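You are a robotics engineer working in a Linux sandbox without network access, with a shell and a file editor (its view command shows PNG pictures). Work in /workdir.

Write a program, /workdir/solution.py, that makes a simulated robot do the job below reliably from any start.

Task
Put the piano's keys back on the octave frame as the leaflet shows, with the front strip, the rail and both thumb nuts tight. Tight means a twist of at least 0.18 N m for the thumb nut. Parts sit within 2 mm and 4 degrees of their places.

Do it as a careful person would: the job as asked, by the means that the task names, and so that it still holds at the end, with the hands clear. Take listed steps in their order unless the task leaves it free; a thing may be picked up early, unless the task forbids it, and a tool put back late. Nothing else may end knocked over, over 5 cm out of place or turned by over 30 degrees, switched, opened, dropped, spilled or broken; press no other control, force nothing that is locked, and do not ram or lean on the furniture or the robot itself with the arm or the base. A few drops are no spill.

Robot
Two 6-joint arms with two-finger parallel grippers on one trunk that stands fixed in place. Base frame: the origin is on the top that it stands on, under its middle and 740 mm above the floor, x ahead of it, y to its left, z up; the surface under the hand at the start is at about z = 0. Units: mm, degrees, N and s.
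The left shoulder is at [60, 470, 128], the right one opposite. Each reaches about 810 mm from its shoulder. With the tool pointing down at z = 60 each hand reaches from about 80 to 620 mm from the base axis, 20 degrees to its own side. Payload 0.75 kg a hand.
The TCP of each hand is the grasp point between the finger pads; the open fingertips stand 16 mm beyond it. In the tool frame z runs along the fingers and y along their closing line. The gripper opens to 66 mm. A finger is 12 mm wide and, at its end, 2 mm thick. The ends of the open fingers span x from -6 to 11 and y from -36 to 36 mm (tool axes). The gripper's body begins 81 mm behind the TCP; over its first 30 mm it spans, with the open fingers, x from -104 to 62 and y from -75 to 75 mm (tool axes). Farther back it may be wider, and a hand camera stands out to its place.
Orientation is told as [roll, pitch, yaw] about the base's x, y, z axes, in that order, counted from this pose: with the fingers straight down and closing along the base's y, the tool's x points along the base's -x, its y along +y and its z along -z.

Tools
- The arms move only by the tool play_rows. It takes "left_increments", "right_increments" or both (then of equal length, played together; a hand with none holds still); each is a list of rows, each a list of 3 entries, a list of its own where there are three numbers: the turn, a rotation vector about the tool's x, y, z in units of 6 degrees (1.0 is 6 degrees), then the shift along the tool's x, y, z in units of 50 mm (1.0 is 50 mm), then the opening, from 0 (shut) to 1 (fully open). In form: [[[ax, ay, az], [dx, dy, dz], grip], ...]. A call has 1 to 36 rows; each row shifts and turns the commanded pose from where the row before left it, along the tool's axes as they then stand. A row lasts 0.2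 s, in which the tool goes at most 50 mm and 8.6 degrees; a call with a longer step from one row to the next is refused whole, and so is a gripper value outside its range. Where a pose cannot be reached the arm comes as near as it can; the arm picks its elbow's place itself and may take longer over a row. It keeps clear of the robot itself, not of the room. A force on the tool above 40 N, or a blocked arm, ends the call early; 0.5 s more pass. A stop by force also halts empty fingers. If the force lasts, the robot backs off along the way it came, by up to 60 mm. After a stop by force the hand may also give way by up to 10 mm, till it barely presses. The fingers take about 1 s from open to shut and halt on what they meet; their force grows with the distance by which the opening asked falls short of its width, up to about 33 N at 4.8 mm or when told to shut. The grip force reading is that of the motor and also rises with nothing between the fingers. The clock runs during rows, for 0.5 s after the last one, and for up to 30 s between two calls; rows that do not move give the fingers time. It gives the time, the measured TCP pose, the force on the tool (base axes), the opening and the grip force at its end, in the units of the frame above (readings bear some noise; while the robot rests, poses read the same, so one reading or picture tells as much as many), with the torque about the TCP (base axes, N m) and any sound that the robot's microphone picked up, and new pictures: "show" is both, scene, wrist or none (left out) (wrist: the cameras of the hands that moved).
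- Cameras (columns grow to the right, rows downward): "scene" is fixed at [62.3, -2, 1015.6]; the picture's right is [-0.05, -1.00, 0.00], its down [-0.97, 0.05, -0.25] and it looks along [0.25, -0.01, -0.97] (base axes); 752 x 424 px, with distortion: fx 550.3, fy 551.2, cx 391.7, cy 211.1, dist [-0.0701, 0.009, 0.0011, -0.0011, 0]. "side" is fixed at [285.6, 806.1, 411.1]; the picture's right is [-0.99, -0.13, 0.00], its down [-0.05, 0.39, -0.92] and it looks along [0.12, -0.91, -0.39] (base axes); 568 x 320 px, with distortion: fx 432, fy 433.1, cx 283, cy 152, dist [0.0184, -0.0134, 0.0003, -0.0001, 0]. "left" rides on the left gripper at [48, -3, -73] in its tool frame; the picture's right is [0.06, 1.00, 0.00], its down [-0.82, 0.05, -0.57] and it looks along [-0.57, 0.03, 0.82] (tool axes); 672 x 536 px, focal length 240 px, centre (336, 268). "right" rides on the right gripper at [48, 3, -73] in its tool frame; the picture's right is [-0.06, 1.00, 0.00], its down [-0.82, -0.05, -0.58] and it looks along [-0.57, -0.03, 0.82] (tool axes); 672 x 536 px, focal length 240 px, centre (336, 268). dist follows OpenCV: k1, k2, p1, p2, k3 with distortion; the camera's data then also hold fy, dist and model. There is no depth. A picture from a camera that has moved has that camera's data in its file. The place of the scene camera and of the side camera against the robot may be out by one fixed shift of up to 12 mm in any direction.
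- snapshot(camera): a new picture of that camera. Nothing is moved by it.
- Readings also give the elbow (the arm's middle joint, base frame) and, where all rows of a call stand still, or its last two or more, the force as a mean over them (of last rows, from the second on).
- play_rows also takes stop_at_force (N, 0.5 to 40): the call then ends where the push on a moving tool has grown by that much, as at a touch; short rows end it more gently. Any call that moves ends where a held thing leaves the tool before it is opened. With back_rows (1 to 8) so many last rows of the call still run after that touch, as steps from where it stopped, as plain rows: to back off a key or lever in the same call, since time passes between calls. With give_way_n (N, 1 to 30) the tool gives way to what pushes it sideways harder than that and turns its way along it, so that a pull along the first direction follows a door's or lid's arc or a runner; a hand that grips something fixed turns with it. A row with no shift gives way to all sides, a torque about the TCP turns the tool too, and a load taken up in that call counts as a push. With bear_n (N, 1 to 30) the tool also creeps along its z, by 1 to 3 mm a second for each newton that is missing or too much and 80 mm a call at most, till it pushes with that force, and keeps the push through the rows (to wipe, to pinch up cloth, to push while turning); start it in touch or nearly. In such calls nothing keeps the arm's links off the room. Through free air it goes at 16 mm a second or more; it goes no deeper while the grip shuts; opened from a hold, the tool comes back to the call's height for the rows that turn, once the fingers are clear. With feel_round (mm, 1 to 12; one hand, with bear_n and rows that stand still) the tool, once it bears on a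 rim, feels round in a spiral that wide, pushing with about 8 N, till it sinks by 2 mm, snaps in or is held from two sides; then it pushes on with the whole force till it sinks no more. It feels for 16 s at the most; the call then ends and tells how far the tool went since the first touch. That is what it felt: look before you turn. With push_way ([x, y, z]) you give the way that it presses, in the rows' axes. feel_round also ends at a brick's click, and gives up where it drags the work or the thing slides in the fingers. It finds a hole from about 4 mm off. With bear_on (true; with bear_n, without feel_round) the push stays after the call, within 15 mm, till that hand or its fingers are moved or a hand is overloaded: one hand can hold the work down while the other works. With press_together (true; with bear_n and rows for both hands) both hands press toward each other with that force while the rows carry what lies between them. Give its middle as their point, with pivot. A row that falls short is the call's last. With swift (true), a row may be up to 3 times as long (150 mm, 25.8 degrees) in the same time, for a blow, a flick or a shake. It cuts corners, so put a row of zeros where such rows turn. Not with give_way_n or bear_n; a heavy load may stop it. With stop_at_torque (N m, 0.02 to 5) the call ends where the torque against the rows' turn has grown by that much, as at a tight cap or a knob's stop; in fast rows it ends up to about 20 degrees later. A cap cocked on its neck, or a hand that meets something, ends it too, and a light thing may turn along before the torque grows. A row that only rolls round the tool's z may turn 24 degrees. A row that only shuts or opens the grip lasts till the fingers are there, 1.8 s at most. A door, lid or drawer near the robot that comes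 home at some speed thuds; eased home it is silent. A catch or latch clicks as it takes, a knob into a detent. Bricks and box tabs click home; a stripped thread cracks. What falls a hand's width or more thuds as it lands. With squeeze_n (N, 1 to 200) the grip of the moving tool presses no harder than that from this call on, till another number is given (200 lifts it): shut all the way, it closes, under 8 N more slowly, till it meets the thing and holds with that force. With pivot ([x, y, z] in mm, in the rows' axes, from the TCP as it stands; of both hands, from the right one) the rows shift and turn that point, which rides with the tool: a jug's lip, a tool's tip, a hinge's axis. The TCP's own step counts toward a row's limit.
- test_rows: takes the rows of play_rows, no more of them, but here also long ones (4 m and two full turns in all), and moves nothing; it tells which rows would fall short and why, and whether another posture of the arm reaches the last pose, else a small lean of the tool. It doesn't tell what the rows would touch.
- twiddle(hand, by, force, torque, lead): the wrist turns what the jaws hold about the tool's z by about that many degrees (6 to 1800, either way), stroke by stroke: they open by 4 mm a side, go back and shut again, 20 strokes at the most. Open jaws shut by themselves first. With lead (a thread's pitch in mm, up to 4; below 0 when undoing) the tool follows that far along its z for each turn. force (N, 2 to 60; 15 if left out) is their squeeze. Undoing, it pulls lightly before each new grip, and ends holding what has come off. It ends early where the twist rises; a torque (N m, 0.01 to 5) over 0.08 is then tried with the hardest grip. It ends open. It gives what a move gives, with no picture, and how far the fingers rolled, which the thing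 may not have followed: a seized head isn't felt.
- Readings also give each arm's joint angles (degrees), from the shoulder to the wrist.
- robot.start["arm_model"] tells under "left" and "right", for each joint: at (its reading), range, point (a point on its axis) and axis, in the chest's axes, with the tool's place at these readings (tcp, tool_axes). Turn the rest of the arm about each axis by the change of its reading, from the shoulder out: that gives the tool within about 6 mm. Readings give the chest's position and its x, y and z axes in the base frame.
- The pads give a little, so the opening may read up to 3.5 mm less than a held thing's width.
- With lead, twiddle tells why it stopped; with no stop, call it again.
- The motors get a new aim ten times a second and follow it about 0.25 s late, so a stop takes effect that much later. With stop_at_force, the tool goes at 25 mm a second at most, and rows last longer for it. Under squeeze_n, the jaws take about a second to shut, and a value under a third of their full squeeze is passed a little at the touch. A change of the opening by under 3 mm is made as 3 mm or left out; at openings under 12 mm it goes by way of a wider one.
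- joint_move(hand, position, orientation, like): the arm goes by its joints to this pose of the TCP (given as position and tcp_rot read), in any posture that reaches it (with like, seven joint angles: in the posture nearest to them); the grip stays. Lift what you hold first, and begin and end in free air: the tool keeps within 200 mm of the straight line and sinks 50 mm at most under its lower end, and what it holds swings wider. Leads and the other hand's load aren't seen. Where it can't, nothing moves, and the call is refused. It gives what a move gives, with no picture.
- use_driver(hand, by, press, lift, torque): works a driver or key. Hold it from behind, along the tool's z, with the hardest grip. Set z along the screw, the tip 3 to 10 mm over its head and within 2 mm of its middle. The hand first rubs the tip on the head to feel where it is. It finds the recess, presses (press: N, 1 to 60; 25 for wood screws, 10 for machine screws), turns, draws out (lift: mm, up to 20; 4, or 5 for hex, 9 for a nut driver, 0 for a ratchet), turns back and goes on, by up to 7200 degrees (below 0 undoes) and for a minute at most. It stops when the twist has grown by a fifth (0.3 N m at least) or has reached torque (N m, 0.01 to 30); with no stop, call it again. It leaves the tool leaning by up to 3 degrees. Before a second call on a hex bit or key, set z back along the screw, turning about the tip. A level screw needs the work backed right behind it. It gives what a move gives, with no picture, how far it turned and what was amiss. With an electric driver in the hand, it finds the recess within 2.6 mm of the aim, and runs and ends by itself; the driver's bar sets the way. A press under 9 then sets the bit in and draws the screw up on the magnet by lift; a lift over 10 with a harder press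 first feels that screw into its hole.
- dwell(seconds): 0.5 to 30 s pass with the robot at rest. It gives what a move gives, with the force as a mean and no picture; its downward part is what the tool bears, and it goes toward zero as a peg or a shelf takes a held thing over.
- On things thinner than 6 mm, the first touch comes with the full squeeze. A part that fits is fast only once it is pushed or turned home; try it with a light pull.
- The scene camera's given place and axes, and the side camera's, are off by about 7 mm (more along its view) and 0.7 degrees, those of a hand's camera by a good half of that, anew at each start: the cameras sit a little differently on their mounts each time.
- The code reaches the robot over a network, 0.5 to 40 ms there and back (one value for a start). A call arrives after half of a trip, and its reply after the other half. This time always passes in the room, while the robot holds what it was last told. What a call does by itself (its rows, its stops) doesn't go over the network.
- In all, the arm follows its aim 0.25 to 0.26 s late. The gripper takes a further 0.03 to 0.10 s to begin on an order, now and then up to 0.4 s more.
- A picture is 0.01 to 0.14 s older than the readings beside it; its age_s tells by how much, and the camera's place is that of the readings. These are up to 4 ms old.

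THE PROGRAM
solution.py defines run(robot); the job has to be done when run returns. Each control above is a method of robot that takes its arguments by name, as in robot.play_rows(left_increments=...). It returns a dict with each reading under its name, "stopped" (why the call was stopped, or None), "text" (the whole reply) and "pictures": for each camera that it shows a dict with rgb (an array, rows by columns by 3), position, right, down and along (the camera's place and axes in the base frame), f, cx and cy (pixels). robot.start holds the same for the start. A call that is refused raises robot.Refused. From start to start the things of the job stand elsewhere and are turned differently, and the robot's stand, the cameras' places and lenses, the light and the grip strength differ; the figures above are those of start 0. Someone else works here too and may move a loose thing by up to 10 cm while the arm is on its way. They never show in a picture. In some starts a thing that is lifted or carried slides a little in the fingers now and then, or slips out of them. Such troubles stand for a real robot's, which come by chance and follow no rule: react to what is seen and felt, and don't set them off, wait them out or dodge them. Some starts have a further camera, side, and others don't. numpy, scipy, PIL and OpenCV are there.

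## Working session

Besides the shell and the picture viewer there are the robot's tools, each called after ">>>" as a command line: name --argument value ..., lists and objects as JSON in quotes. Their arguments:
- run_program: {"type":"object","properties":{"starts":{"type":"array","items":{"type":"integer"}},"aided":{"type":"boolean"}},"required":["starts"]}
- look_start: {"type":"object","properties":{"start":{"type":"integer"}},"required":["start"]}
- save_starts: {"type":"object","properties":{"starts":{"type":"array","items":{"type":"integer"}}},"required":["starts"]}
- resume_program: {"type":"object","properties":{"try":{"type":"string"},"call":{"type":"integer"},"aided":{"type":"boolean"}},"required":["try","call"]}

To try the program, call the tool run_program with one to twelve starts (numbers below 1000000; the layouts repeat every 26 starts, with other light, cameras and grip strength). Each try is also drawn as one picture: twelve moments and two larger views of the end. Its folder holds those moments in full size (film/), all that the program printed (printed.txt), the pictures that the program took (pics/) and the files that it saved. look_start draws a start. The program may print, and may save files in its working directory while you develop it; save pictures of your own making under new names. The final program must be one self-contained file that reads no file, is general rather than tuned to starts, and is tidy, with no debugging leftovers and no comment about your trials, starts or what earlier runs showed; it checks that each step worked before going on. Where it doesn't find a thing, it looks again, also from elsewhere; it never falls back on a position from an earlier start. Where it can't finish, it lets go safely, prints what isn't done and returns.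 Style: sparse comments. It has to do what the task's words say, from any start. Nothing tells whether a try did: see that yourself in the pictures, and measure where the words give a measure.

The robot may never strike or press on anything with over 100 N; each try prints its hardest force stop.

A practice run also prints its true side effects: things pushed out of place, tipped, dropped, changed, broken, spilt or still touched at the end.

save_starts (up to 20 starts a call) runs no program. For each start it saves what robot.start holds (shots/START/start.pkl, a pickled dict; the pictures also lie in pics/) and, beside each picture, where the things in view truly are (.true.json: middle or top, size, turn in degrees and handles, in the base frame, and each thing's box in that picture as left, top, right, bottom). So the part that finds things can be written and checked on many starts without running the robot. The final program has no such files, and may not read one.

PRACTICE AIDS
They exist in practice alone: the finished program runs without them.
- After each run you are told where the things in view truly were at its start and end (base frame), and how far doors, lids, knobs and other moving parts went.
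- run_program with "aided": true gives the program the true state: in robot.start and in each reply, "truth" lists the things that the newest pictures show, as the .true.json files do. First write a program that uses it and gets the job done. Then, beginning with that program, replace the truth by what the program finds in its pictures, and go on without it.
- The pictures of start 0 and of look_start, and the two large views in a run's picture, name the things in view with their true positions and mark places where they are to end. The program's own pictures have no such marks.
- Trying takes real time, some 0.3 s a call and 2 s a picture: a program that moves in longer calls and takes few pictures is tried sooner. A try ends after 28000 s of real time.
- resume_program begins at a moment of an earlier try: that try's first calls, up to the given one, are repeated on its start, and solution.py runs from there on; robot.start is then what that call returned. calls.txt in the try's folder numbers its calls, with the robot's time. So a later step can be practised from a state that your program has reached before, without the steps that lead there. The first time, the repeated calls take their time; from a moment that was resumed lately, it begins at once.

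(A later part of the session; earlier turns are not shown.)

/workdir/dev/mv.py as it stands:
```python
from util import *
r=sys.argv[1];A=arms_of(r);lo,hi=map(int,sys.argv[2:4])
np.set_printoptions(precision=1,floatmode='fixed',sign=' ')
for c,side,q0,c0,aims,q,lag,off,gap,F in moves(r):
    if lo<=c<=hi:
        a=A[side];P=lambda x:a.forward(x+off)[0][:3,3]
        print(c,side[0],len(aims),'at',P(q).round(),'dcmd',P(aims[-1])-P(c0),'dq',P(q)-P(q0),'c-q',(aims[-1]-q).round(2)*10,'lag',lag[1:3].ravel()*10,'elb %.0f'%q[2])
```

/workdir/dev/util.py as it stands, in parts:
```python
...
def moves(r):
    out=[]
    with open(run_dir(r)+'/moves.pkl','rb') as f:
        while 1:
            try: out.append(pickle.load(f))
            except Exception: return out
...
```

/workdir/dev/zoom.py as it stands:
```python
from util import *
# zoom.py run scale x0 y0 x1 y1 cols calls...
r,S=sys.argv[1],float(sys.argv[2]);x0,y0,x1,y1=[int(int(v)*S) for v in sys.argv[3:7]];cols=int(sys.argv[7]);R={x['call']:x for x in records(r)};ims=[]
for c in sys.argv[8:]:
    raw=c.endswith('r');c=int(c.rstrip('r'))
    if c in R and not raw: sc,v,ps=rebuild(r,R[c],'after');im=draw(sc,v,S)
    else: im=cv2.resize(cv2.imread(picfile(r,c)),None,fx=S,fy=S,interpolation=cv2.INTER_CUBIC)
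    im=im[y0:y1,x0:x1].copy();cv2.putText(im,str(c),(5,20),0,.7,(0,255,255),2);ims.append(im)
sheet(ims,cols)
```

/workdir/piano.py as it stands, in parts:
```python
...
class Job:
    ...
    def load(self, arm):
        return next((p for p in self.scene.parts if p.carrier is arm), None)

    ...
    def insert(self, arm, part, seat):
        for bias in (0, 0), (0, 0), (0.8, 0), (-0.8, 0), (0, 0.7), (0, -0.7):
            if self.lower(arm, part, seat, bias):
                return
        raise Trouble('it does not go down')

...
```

>>> run_program --starts '[26,29,27,39]'

```text
start 26: the program ran to its end; ended at 263 s after 143 calls; force stops 0; side effects: none; picture: runs/021_start26/film.png
truly, at the start (base frame, mm): octave frame middle [302.0, -35.0, 48.0], turned -89.0 degrees; red-dot key middle [313.0, 281.0, 22.0], turned -89.0 degrees; black piano key middle [327.0, -292.0, 28.0], turned -89.0 degrees; orange-dot key middle [324.0, -194.0, 22.0], turned -89.0 degrees; black piano key middle [328.0, -334.0, 28.0], turned -89.0 degrees; yellow-dot key middle [315.0, 181.0, 22.0], turned -89.0 degrees; green-dot key middle [325.0, -244.0, 22.0], turned -89.0 degrees; black piano key middle [329.0, -376.0, 28.0], turned -89.0 degrees; blue-dot key middle [311.0, 331.0, 22.0], turned -89.0 degrees; black piano key middle [446.0, -275.0, 28.0], turned 1.0 degrees; purple-dot key middle [316.0, 131.0, 22.0], turned -89.0 degrees; black piano key middle [488.0, -274.0, 28.0], turned 1.0 degrees; pink-dot key middle [314.0, 231.0, 22.0], turned -89.0 degrees; front strip middle [464.0, 234.0, 25.0], turned -89.0 degrees; key rail middle [470.0, -31.0, 19.0], turned -89.0 degrees; thumb nut middle [188.0, 263.0, 21.0], turned -89.0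 degrees
truly, at the end (base frame, mm): octave frame middle [301.0, -35.0, 48.0], turned -89.0 degrees; red-dot key middle [312.0, 281.0, 22.0], turned -89.0 degrees; black piano key middle [327.0, -292.0, 28.0], turned -89.0 degrees; orange-dot key middle [324.0, -194.0, 22.0], turned -89.0 degrees; black piano key middle [328.0, -334.0, 28.0], turned -89.0 degrees; yellow-dot key middle [315.0, 181.0, 22.0], turned -89.0 degrees; green-dot key middle [325.0, -244.0, 22.0], turned -89.0 degrees; black piano key middle [329.0, -376.0, 28.0], turned -89.0 degrees; blue-dot key middle [311.0, 331.0, 22.0], turned -89.0 degrees; black piano key middle [446.0, -275.0, 28.0], turned 1.0 degrees; purple-dot key middle [316.0, 131.0, 22.0], turned -89.0 degrees; black piano key middle [488.0, -274.0, 28.0], turned 1.0 degrees; pink-dot key middle [314.0, 231.0, 22.0], turned -89.0 degrees; front strip middle [464.0, 234.0, 25.0], turned -89.0 degrees; key rail middle [367.0, -35.0, 64.0], turned -89.0 degrees; thumb nut middle [188.0, 263.0, 21.0], turned -89.0 degrees
in move
    raise Trouble(f'the {self.side} arm cannot reach {goal[:3, 3].round()}')
piano.Trouble: the right arm cannot reach [ 364.0 -139.0  116.0]

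ssss|rail sssspLc|nut ssssssssss<87:it is nowhere to be seen>|nut ssssspdpLT<142:the right arm stopped: out of reach>Rs<143:the right arm cannot reach [ 364.0 -139.0  116.0]>Rs<143:the right arm cannot reach [ 364.0 -139.0  116.0]>Rs<143:the right arm cannot reach [ 364.0 -139.0  116.0]>Rs<143:the right arm cannot reach [ 364.0 -139.0  116.0]>R<143:too many tries> calls 143 t 263 real 392

start 29: the program ran to its end; ended at 91 s after 39 calls; force stops 0; side effects: key rail is still touched; picture: runs/021_start29/film.png
truly, at the start (base frame, mm): octave frame middle [311.0, 25.0, 48.0], turned -91.0 degrees; red-dot key middle [334.0, 339.0, 22.0], turned -91.0 degrees; black piano key middle [326.0, -233.0, 28.0], turned -91.0 degrees; orange-dot key middle [326.0, -135.0, 22.0], turned -91.0 degrees; black piano key middle [325.0, -275.0, 28.0], turned -91.0 degrees; yellow-dot key middle [332.0, 239.0, 22.0], turned -91.0 degrees; green-dot key middle [325.0, -185.0, 22.0], turned -91.0 degrees; black piano key middle [324.0, -317.0, 28.0], turned -91.0 degrees; blue-dot key middle [335.0, 389.0, 22.0], turned -91.0 degrees; black piano key middle [445.0, -221.0, 28.0], turned -1.0 degrees; purple-dot key middle [332.0, 189.0, 22.0], turned -91.0 degrees; black piano key middle [487.0, -222.0, 28.0], turned -1.0 degrees; pink-dot key middle [333.0, 289.0, 22.0], turned -91.0 degrees; front strip middle [483.0, 287.0, 25.0], turned -91.0 degrees; key rail middle [479.0, 22.0, 19.0], turned -91.0 degrees; thumb nut middle [198.0, 339.0, 21.0], turned -131.0 degrees
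truly, at the end (base frame, mm): octave frame middle [311.0, 25.0, 48.0], turned -91.0 degrees; red-dot key middle [334.0, 339.0, 22.0], turned -91.0 degrees; black piano key middle [326.0, -233.0, 28.0], turned -91.0 degrees; orange-dot key middle [326.0, -135.0, 22.0], turned -91.0 degrees; black piano key middle [325.0, -275.0, 28.0], turned -91.0 degrees; yellow-dot key middle [332.0, 239.0, 22.0], turned -91.0 degrees; green-dot key middle [325.0, -185.0, 22.0], turned -91.0 degrees; black piano key middle [324.0, -317.0, 28.0], turned -91.0 degrees; blue-dot key middle [335.0, 389.0, 22.0], turned -91.0 degrees; black piano key middle [445.0, -221.0, 28.0], turned -1.0 degrees; purple-dot key middle [332.0, 189.0, 22.0], turned -91.0 degrees; black piano key middle [487.0, -222.0, 28.0], turned -1.0 degrees; pink-dot key middle [333.0, 289.0, 22.0], turned -91.0 degrees; front strip middle [483.0, 287.0, 25.0], turned -91.0 degrees; key rail middle [475.0, 27.0, 88.0], turned -92.0 degrees; thumb nut middle [198.0, 339.0, 21.0], turned -131.0 degrees
**k)
                ~~^^^^^^^^^^^^
  File "/workdir/piano.py", line 1254, in recover
    raise Trouble('still holding')
piano.Trouble: still holding

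ssss|rail sp<19:it is not where it was>RssspL<39:the left arm stopped: out of reach>R<39:still holding> calls 39 t 92 real 129

start 27: the program ran to its end; ended at 396 s after 288 calls; force stops 0; side effects: key sharp1 is still touched; picture: runs/021_start27/film.png
truly, at the start (base frame, mm): octave frame middle [302.0, -30.0, 48.0], turned -93.0 degrees; red-dot key middle [338.0, 284.0, 22.0], turned -93.0 degrees; black piano key middle [307.0, -288.0, 28.0], turned -93.0 degrees; orange-dot key middle [311.0, -190.0, 22.0], turned -93.0 degrees; black piano key middle [304.0, -330.0, 28.0], turned -93.0 degrees; yellow-dot key middle [332.0, 184.0, 22.0], turned -93.0 degrees; green-dot key middle [309.0, -240.0, 22.0], turned -93.0 degrees; black piano key middle [302.0, -372.0, 28.0], turned -93.0 degrees; blue-dot key middle [341.0, 334.0, 22.0], turned -93.0 degrees; black piano key middle [426.0, -281.0, 28.0], turned -3.0 degrees; purple-dot key middle [330.0, 134.0, 22.0], turned -93.0 degrees; black piano key middle [468.0, -283.0, 28.0], turned -3.0 degrees; pink-dot key middle [335.0, 234.0, 22.0], turned -93.0 degrees; front strip middle [485.0, 226.0, 25.0], turned -93.0 degrees; key rail middle [470.0, -39.0, 19.0], turned -93.0 degrees; thumb nut middle [212.0, 276.0, 21.0], turned -93.0 degrees
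truly, at the end (base frame, mm): octave frame middle [302.0, -30.0, 48.0], turned -93.0 degrees; red-dot key middle [314.0, 40.0, 46.0], turned -93.0 degrees; black piano key middle [336.0, 29.0, 76.0], turned -94.0 degrees; orange-dot key middle [313.0, 17.0, 46.0], turned -93.0 degrees; black piano key middle [304.0, -330.0, 28.0], turned -93.0 degrees; yellow-dot key middle [311.0, -7.0, 46.0], turned -93.0 degrees; green-dot key middle [311.0, -30.0, 46.0], turned -93.0 degrees; black piano key middle [302.0, -372.0, 28.0], turned -93.0 degrees; blue-dot key middle [309.0, -54.0, 46.0], turned -93.0 degrees; black piano key middle [426.0, -281.0, 28.0], turned -3.0 degrees; purple-dot key middle [308.0, -77.0, 46.0], turned -93.0 degrees; black piano key middle [468.0, -283.0, 28.0], turned -3.0 degrees; pink-dot key middle [306.0, -100.0, 46.0], turned -93.0 degrees; front strip middle [485.0, 226.0, 25.0], turned -93.0 degrees; key rail middle [470.0, -39.0, 19.0], turned -93.0 degrees; thumb nut middle [212.0, 276.0, 21.0], turned -93.0 degrees
**k)
                ~~^^^^^^^^^^^^
  File "/workdir/piano.py", line 1254, in recover
    raise Trouble('still holding')
piano.Trouble: still holding

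ssss|C pLc|D pLc|E pLc|F pLc|G pdpLc|A pdpLc|B pdpLc|black pLL<288:the right arm cannot reach [316.0  28.0 141.0]>R<288:still holding> calls 288 t 396 real 699

start 39: the program ran to its end; ended at 750 s after 564 calls; force stops 0; side effects: key nut1 is still touched; picture: runs/021_start39/film.png
truly, at the start (base frame, mm): octave frame middle [266.0, 24.0, 48.0], turned -96.0 degrees; red-dot key middle [316.0, 336.0, 22.0], turned -96.0 degrees; black piano key middle [259.0, -235.0, 28.0], turned -96.0 degrees; orange-dot key middle [268.0, -137.0, 22.0], turned -96.0 degrees; black piano key middle [255.0, -276.0, 28.0], turned -96.0 degrees; yellow-dot key middle [306.0, 236.0, 22.0], turned -96.0 degrees; green-dot key middle [263.0, -187.0, 22.0], turned -96.0 degrees; black piano key middle [251.0, -318.0, 28.0], turned -96.0 degrees; blue-dot key middle [321.0, 385.0, 22.0], turned -96.0 degrees; black piano key middle [379.0, -233.0, 28.0], turned -6.0 degrees; purple-dot key middle [301.0, 186.0, 22.0], turned -96.0 degrees; black piano key middle [421.0, -237.0, 28.0], turned -6.0 degrees; pink-dot key middle [311.0, 286.0, 22.0], turned -96.0 degrees; front strip middle [460.0, 271.0, 25.0], turned -96.0 degrees; key rail middle [433.0, 7.0, 19.0], turned -96.0 degrees; thumb nut middle [190.0, 333.0, 21.0], turned -96.0 degrees
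truly, at the end (base frame, mm): octave frame middle [266.0, 24.0, 48.0], turned -96.0 degrees; red-dot key middle [281.0, 93.0, 46.0], turned -96.0 degrees; black piano key middle [306.0, 82.0, 52.0], turned -96.0 degrees; orange-dot key middle [279.0, 70.0, 46.0], turned -96.0 degrees; black piano key middle [296.0, -14.0, 52.0], turned -96.0 degrees; yellow-dot key middle [276.0, 47.0, 46.0], turned -96.0 degrees; green-dot key middle [274.0, 23.0, 46.0], turned -96.0 degrees; black piano key middle [294.0, -41.0, 52.0], turned -96.0 degrees; blue-dot key middle [272.0, 0.0, 46.0], turned -96.0 degrees; black piano key middle [303.0, 54.0, 52.0], turned -96.0 degrees; purple-dot key middle [270.0, -24.0, 46.0], turned -96.0 degrees; black piano key middle [299.0, 12.0, 52.0], turned -96.0 degrees; pink-dot key middle [267.0, -47.0, 46.0], turned -96.0 degrees; front strip middle [164.0, 33.0, 50.0], turned -96.0 degrees; key rail middle [333.0, 17.0, 64.0], turned -96.0 degrees; thumb nut middle [343.0, 121.0, 102.0], turned -112.0 degrees
**k)
                ~~^^^^^^^^^^^^
  File "/workdir/piano.py", line 1254, in recover
    raise Trouble('still holding')
piano.Trouble: still holding

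ssss|C pLc|D pdpLc|E p<87:it is not where it was>RpLc|F pLc|G pLc|A pLc|B pLc|black pdpLc|black pdpLc|black pLLLc|black pLLLLLc<473:it is not in its seat>|black pLc|strip pLc<522:it is not in its seat>|rail ssspLc|nut pL<564:the frame is not where it was>R<564:still holding> calls 564 t 750 real 1498
```

```bash
cd /workdir; grep "\] N\|!!" runs/021_start26/log.txt | cut -c1-420; grep "!!" runs/021_start29/log.txt | cut -c1-420; python dev/mv.py 021_29 38 39; sq() { sed 's/ \+/ /g; s/| fr/|/; s/hand//; s/\[ /[/g'; }; grep "\]    black\|lower right black" runs/021_start27/log.txt | sq | cut -c1-140
```

```text
[136] N open nut [  66.5 -103.5   76.0] tool [  63.5 -103.9   97.3] [ 0.1 -0.2] fr 0.78 nut 0.89
38 l 2 at [ 477.0   74.0   35.0] dcmd [ 0.0  0.0  0.0] dq [-0.6  0.6 -0.4] c-q [ -1.0  -4.1  15.2   1.6 -11.0  -1.7] lag [-11.8   9.3   8.0   4.4] elb 42
39 l 16 at [ 477.0   74.0  116.0] dcmd [-105.5    1.1  109.5] dq [  0.7   0.2  81.4] c-q [  78.4 -294.3  489.6   11.3 -221.2   79.1] lag [-11.8   9.3   8.0   4.4] elb 19
[274] lower right black (0, 0) t=379
[280] black [36.0 36.2 36.2] [-0.5 -0.3 -0.5 -0.4] 0 0 | 0.87 black 0.74  [-83.8 0.8 25.8] [-0.1 -1.6 -0.3] fz -1.4
[282] black [25.3 24.9 24.9] [0.2 0.8 0.2 0.8] 0.69 0 | 0.87 black 0.73  [-83.8 0.8 25.8] [-0.1 -1.8 -0.3] fz 2.0
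[284] black [25.3 22.7 23.1] [0.6 0.8 0.6 0.9] 3.4 0 | 0.89 black 0.76  [-83.8 0.7 25.9] [-0.1 -2.6 -0.3] fz 3.0
[286] black [25.3 19.9 20.7] [0.7 -0.3 0.8 -0.2] 4.02 0 | 0.84 black 0.76  [-83.7 0.8 25.9] [-0.2 -3.8 -0.4] fz 1.8
[288] black [25.3 15.4 17.0] [1.3 -0.8 1.6 -0.6] 7.74 0 | 0.87 black 0.78  [-83.6 0.7 25.9] [-0.2 -5.8 -0.4] fz 2.1
[288] lower right black (0, 0) t=396
```

```bash
cd /workdir; tail -3 runs/021_start29/calls.txt | cut -c1-300; grep -h "^14[0-3] " runs/021_start26/calls.txt | cut -c1-300; grep -rh "out of reach" runs/00*/printed.txt runs/01[0-2]*/printed.txt | head -3 | cut -c1-400; python - <<'EOF'
import sys;sys.path.insert(0,'/workdir/dev')
from util import *
m=moves('021_29')[-1];print(m[4][:7].round(1),m[5])
m=moves('021_26')[-1];print(m[0],m[2],m[3],m[5])
print(pickle.load(open('runs/021_start29/start.pkl','rb'))['arm_model']['right']['range'])
EOF
```

```text
37 88.5 s snapshot
38 90.1 s play_rows
39 91.5 s play_rows
140 259.4 s play_rows
141 261.6 s play_rows
142 262.3 s play_rows
143 263.4 s play_rows
left cmd [300. -34. 230.] [0. 0. 0.] got [322.8, 17.5, 229.7] [0.5, 0.2, -0.4] F [-3.2, 5.1, -1.2] 66.0 None 2.7 ['left hand out of reach, approached as far as the arm can: row 3 (row 3: the arm is stretched; short by 11.0 mm and 0.0 degrees)'] ['left hand out of reach, approached as far as the arm can']
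left hand out of reach, approached as far as the arm can: row 3 (row 3: the arm is stretched; short by 11.0 mm and 0.0 degrees)
right cmd [300.  50. 230.] [0. 0. 0.] got [302.2, -5.3, 229.2] [-0.5, 0.0, 0.1] F [-2.1, -5.0, 0.0] 66.0 None 9.0 ['right hand out of reach, approached as far as the arm can: row 14 (row 14: the arm is stretched; short by 8.0 mm and 0.0 degrees)'] ['right hand out of reach, approached as far as the arm can']
[[ 44.20  50.20  39.50  -1.20  85.50 -48.50]
 [ 44.20  52.20  35.20  -1.20  89.80 -48.60]
 [ 44.20  53.30  28.90  -1.20  94.90 -48.70]
 [ 44.20  59.20  13.00  -1.20 104.90 -48.80]
 [ 45.40  46.90  34.10  -0.90  94.60 -47.30]
 [ 46.40  42.20  42.80  -0.80  90.60 -46.30]
 [ 47.50  38.50  49.30  -0.70  87.60 -45.30]] [ 44.23  56.97  18.53  -1.26 101.98 -48.48]
143 [ 47.54  21.38  86.49  -0.26  70.46 174.87] [ 47.54  21.38  86.49  -0.26  70.46 174.87] [ 47.46  21.45  86.46   0.22  70.97 174.83]
[[-175.0, 175.0], [-104.0, 70.0], [0.0, 0.0], [2.0, 178.0], [-175.0, 175.0], [-105.0, 126.0], [-175.0, 175.0]]
```

```bash
cd /workdir; sq() { sed 's/ \+/ /g; s/| fr/|/; s/hand//; s/\[ /[/g'; }; grep "\]    black\|lower right black" runs/021_start39/log.txt | sq | cut -c1-135 | awk '/lower/{n++} n>=1 && n<=8' | head -42; python dev/zoom.py 021_27 4 285 40 385 380 4 280 280r 286 286r
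```

```text
[354] lower right black (0, 0) t=472
[358] black [33.9 33.7 33.8] [1.0 -1.1 1.0 -0.5] 0 0 | 0.96 black 0.75  [-81.9 0.6 27.3] [0.2 -1.4 -0.2] fz 3.4
[360] black [28.0 27.8 27.9] [0.8 -1.8 0.8 -1.2] 0 0 | 0.91 black 0.82  [-81.9 0.6 27.3] [0.2 -1.5 -0.2] fz 2.4
[362] black [25.9 26.5 26.4] [-0.6 -1.6 -0.6 -1.5] 0 0 | 0.93 black 0.81  [-81.9 0.6 27.3] [0.2 -1.5 -0.2] fz -0.4
[364] black [25.7 22.7 23.2] [0.2 0.0 0.2 0.2] 0 0 | 0.93 black 0.71  [-81.8 0.6 27.4] [0.1 -3.1 -0.0] fz 0.4
[366] black [25.8 22.4 22.9] [0.6 1.0 0.7 1.3] 3.75 0 | 0.94 black 0.77  [-81.8 0.6 27.4] [0.1 -3.2 -0.0] fz 2.6
[368] black [25.8 20.2 21.1] [1.1 1.3 1.2 1.6] 3.5 0 | 0.95 black 0.76  [-81.8 0.6 27.4] [0.1 -4.1 0.0] fz 3.8
[368] lower right black (0, 0) t=489
[372] black [36.4 36.6 36.6] [-0.5 1.0 -0.5 0.5] 0 0 | 0.97 black 0.71  [-81.6 0.6 27.5] [-0.0 -4.5 -0.1] fz 2.2
[374] black [29.1 29.0 29.0] [0.2 0.7 0.2 0.5] 0.49 0 | 0.96 black 0.73  [-81.6 0.6 27.5] [-0.0 -4.5 -0.0] fz 2.5
[376] black [26.0 20.6 21.4] [1.0 0.1 1.1 -0.1] 1.87 0 | 0.94 black 0.71  [-81.6 0.5 27.6] [0.0 -6.8 -0.1] fz 1.8
[378] black [26.0 20.0 20.9] [1.3 -0.9 1.4 -1.2] 1.59 0 | 0.91 black 0.80  [-81.5 0.5 27.6] [-0.0 -7.0 -0.1] fz 2.0
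[378] lower right black (0.8, 0) t=500
[382] black [42.8 42.4 42.5] [1.0 1.2 1.0 1.5] 0 0 | 0.96 black 0.70  [-81.2 0.6 27.6] [-0.1 -7.3 -0.1] fz 2.3
[384] black [27.0 26.8 26.9] [0.4 -0.3 0.4 0.3] 0 0 | 0.95 black 0.69  [-81.2 0.6 27.6] [-0.1 -7.4 -0.1] fz 2.2
[386] black [23.2 21.3 21.6] [1.5 -0.5 1.5 -0.5] 0 0 | 0.95 black 0.80  [-81.2 0.5 27.7] [-0.0 -8.1 -0.1] fz 2.8
[388] black [19.5 17.2 17.5] [1.6 -0.4 1.6 -0.7] 0 0 | 0.91 black 0.78  [-81.2 0.5 27.7] [-0.0 -8.2 -0.1] fz 2.6
[390] black [13.6 11.6 11.9] [1.5 -0.0 1.5 0.2] 3.59 0 | 0.93 black 0.75  [-81.2 0.4 27.7] [-0.0 -8.2 -0.1] fz 2.5
[392] black [9.6 7.5 7.9] [1.5 -0.2 1.6 0.3] 3.34 0 | 0.92 black 0.90  [-81.2 0.4 27.8] [-0.1 -8.2 -0.1] fz 1.9
[394] black [6.1 4.0 4.3] [1.5 -0.3 1.5 0.3] 3.55 0 | 0.91 black 0.75  [-81.2 0.4 27.8] [-0.1 -8.2 -0.1] fz 3.5
[398] black check 0.96 [[0.1 -0.3 -0.3] [0.1 -0.4 -1.1] [0.1 -0.4 -0.9]] | 0.96 black 0.96 fz -3.5
[405] lower right black (0, 0) t=531
[411] black [36.2 36.1 36.1] [0.6 -0.9 0.6 -0.7] 0 0 | 0.93 black 0.78  [-84.4 0.1 25.9] [1.6 -1.5 0.0] fz 2.1
[413] black [28.8 28.5 28.6] [0.9 -0.1 0.9 0.1] 0.23 0 | 0.90 black 0.79  [-84.4 0.1 25.9] [1.6 -1.6 0.1] fz 3.4
[415] black [25.4 23.4 23.7] [0.9 -1.0 0.9 -0.5] 1.0 0 | 0.91 black 0.77  [-84.4 0.1 26.0] [1.6 -2.3 0.2] fz 4.3
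[417] black [25.3 20.9 21.6] [0.8 -0.8 0.9 -0.5] 0.67 0 | 0.87 black 0.76  [-84.3 0.1 26.1] [1.6 -3.5 0.4] fz 4.0
[419] black [25.4 20.1 20.9] [1.2 0.6 1.3 1.0] 4.43 0 | 0.91 black 0.84  [-84.2 0.1 26.2] [1.6 -3.9 0.4] fz 2.2
[421] black [25.4 19.3 20.3] [0.4 0.8 0.5 0.5] 4.08 0 | 0.77 black 0.82  [-84.2 0.1 26.3] [1.6 -4.6 0.3] fz 3.7
[421] lower right black (0, 0) t=550
[425] black [35.3 35.0 35.1] [-0.5 -0.0 -0.5 -0.3] 0 0 | 0.94 black 0.77  [-84.2 0.2 26.4] [1.7 -5.0 0.2] fz 2.4
[427] black [25.3 24.3 24.5] [-0.5 -0.1 -0.5 -0.3] 0.74 0 | 0.90 black 0.76  [-84.2 0.1 26.4] [1.6 -5.3 0.2] fz 3.9
[429] black [25.2 18.7 19.7] [0.7 0.6 0.8 0.3] 4.34 0 | 0.88 black 0.80  [-84.1 0.1 26.5] [1.6 -7.7 0.3] fz 3.2
[429] lower right black (0.8, 0) t=560
[433] black [33.8 34.2 34.1] [-0.2 -1.0 -0.2 -0.9] 0 0 | 0.92 black 0.76  [-83.9 0.1 26.9] [1.7 -8.3 0.2] fz 1.5
[435] black [30.0 30.0 30.0] [0.3 -0.2 0.3 0.1] 1.36 0 | 0.93 black 0.76  [-83.9 0.2 26.9] [1.7 -8.3 0.2] fz 2.4
[437] black [25.3 25.1 25.1] [0.3 -0.4 0.3 0.1] 2.1 0 | 0.90 black 0.75  [-83.9 0.2 26.9] [1.7 -8.3 0.2] fz 2.7
[439] black [25.4 19.5 20.4] [0.8 -0.1 1.0 -0.3] 5.85 0 | 0.88 black 0.70  [-83.8 0.1 26.9] [1.7 -11.0 0.3] fz 4.5
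[439] lower right black (-0.8, 0) t=571
[443] black [35.8 35.6 35.6] [0.7 -0.0 0.7 0.1] 0 0 | 0.94 black 0.71  [-83.6 0.1 27.2] [1.8 -11.4 0.2] fz 1.8
[445] black [25.4 24.7 24.8] [0.6 -0.3 0.6 -0.1] 0.8 0 | 0.92 black 0.69  [-83.6 0.1 27.2] [1.8 -11.6 0.2] fz 3.8
[447] black [25.4 20.0 20.8] [1.4 0.5 1.5 0.5] 4.46 0 | 0.92 black 0.71  [-83.5 0.0 27.3] [1.8 -13.6 0.2] fz 3.8
[449] black [25.3 17.7 18.8] [0.1 -0.0 0.3 -0.5] 4.06 0 | 0.90 black 0.66  [-83.4 0.1 27.3] [1.8 -15.1 0.2] fz 1.8
```

View /workdir/tmp/a.jpg

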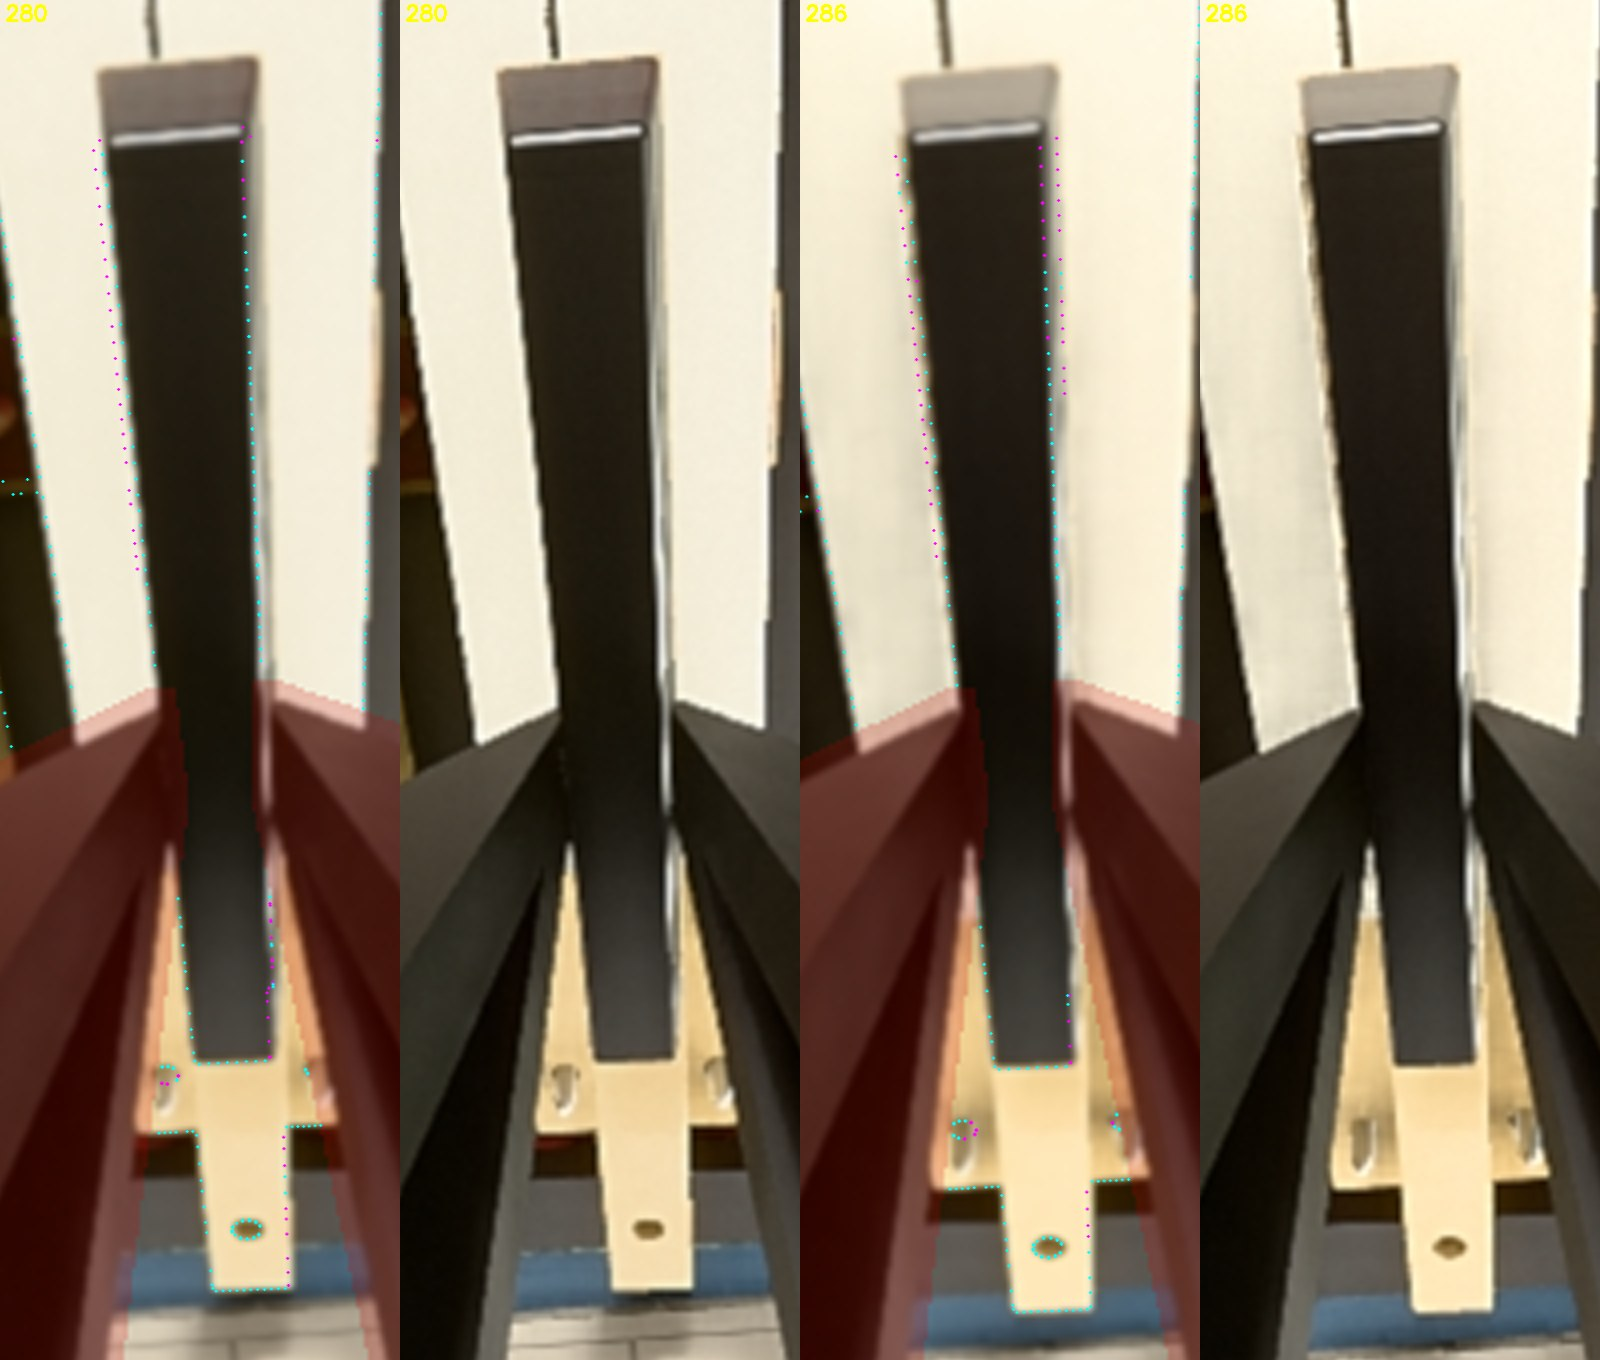

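```bash
cd /workdir && ls -la && wc -l src/*.py dev/*.py && cat build.sh && cat solution.py
```

```text
total 124
drwxr-xr-x 10 agent agent  4096 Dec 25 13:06 .
drwxr-xr-x 22 root  root   4096 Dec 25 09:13 ..
drwxr-xr-x  2 agent agent  4096 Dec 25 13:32 __pycache__
-rwxr-xr-x  1 agent agent    58 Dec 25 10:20 build.sh
drwxr-xr-x  3 agent agent  4096 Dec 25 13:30 dev
-rw-r--r--  1 agent agent  1943 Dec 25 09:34 ex.py
-rw-r--r--  1 agent agent  1115 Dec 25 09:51 kin.py
-rw-r--r--  1 agent agent 61507 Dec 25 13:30 piano.py
drwxr-xr-x  2 agent agent  4096 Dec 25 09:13 pics
drwxr-xr-x 51 agent agent  4096 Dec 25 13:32 runs
drwxr-xr-x 28 agent agent  4096 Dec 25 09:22 shots
-rw-r--r--  1 agent agent  1526 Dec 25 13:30 solution.py
drwxr-xr-x  2 agent agent  4096 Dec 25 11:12 src
drwxr-xr-x  3 agent agent  4096 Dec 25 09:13 start0
drwxr-xr-x  7 agent agent  4096 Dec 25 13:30 tmp
   236 src/a_geometry.py
   166 src/b_arm.py
   181 src/c_view.py
   158 src/d_scene.py
   151 src/e_search.py
   103 src/f_plan.py
   280 src/g_job.py
    66 dev/ba.py
   114 dev/cal0.py
    57 dev/cal1.py
    70 dev/cal2.py
    14 dev/cal3.py
    88 dev/fake.py
    39 dev/fing.py
    36 dev/kin1.py
    11 dev/multi.py
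     7 dev/mv.py
    15 dev/pairs.py
     9 dev/show.py
     8 dev/sub.py
    25 dev/t1.py
    34 dev/t10.py
    35 dev/t11.py
    12 dev/t12.py
     9 dev/t13.py
    12 dev/t2.py
    30 dev/t3.py
    18 dev/t4.py
    22 dev/t5.py
     5 dev/t6.py
    21 dev/t7.py
     6 dev/t8.py
     5 dev/t9.py
    59 dev/util.py
    81 dev/wrap.py
     9 dev/zoom.py
  2192 total
#!/bin/sh
cat /workdir/src/[a-z]_*.py > /workdir/piano.py
import sys,os;sys.path.insert(0,'/workdir/dev')
from wrap import *
def tighten(job,arm,part,seat):
    def tell(tag):
        m=job.scene.fit(job.view(arm),{part:(.5,.5,2,.3,.3,.1)})
        log('N',tag,'nut',part.place[:3,3],'tool',(inv(job.frame.pose)@arm.pose)[:3,3],angles(arm.pose@DOWN)[:2],Log.last)
    arm.set_fingers(37);part.carrier,part.place=job.frame,shift(z=6.5)@seat
    sq=6;base=[]
    for k in range(16):
        back=arm.roll(arm.command[5]-160);tell('open')
        off=apply(job.frame.pose@seat,[0,0,22])-arm.pose[:3,3]
        if norm(off[:2])>1.2 or off[2]<-1.5: arm.steer(arm.pose[:3,3],off*.8,0,max(-off[2],0))
        arm.set_fingers(0,squeeze_n=sq);g=arm.gap;ts=[]
        for a in (80,80,80,80): ts.append((round(arm.roll(a),3),round(arm.q[5]-arm.command[5],2)))
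        log('N stroke',k,'sq',sq,'back',round(back,3),'gap',g,arm.gap,[tuple(map(float,t)) for t in ts],(inv(job.frame.pose)@arm.pose)[:3,3],Log.force)
        base=base or [ts[0][0]];top=max(abs(t[0]-base[0]) for t in ts)
        arm.set_fingers(37)
        if top>.4: break
        if top>.06 or k>9: sq+=4
    tell('end');arm.roll(arm.command[5]-50);arm.set_fingers(37,squeeze_n=200)
Job.tighten=tighten
def body(robot):
    job=Job(robot);job.prepare();n=int(os.getcwd().split('start')[-1])
    for name,kind,seat in {26:seats()[13:],29:seats()[13:15]}.get(n,seats()):
        try: job.install(kind,seat)
        except Trouble:
            if job.load(job.busy): raise
    job.go(job.busy,PARKED)
def run(robot): main(robot,body)
```

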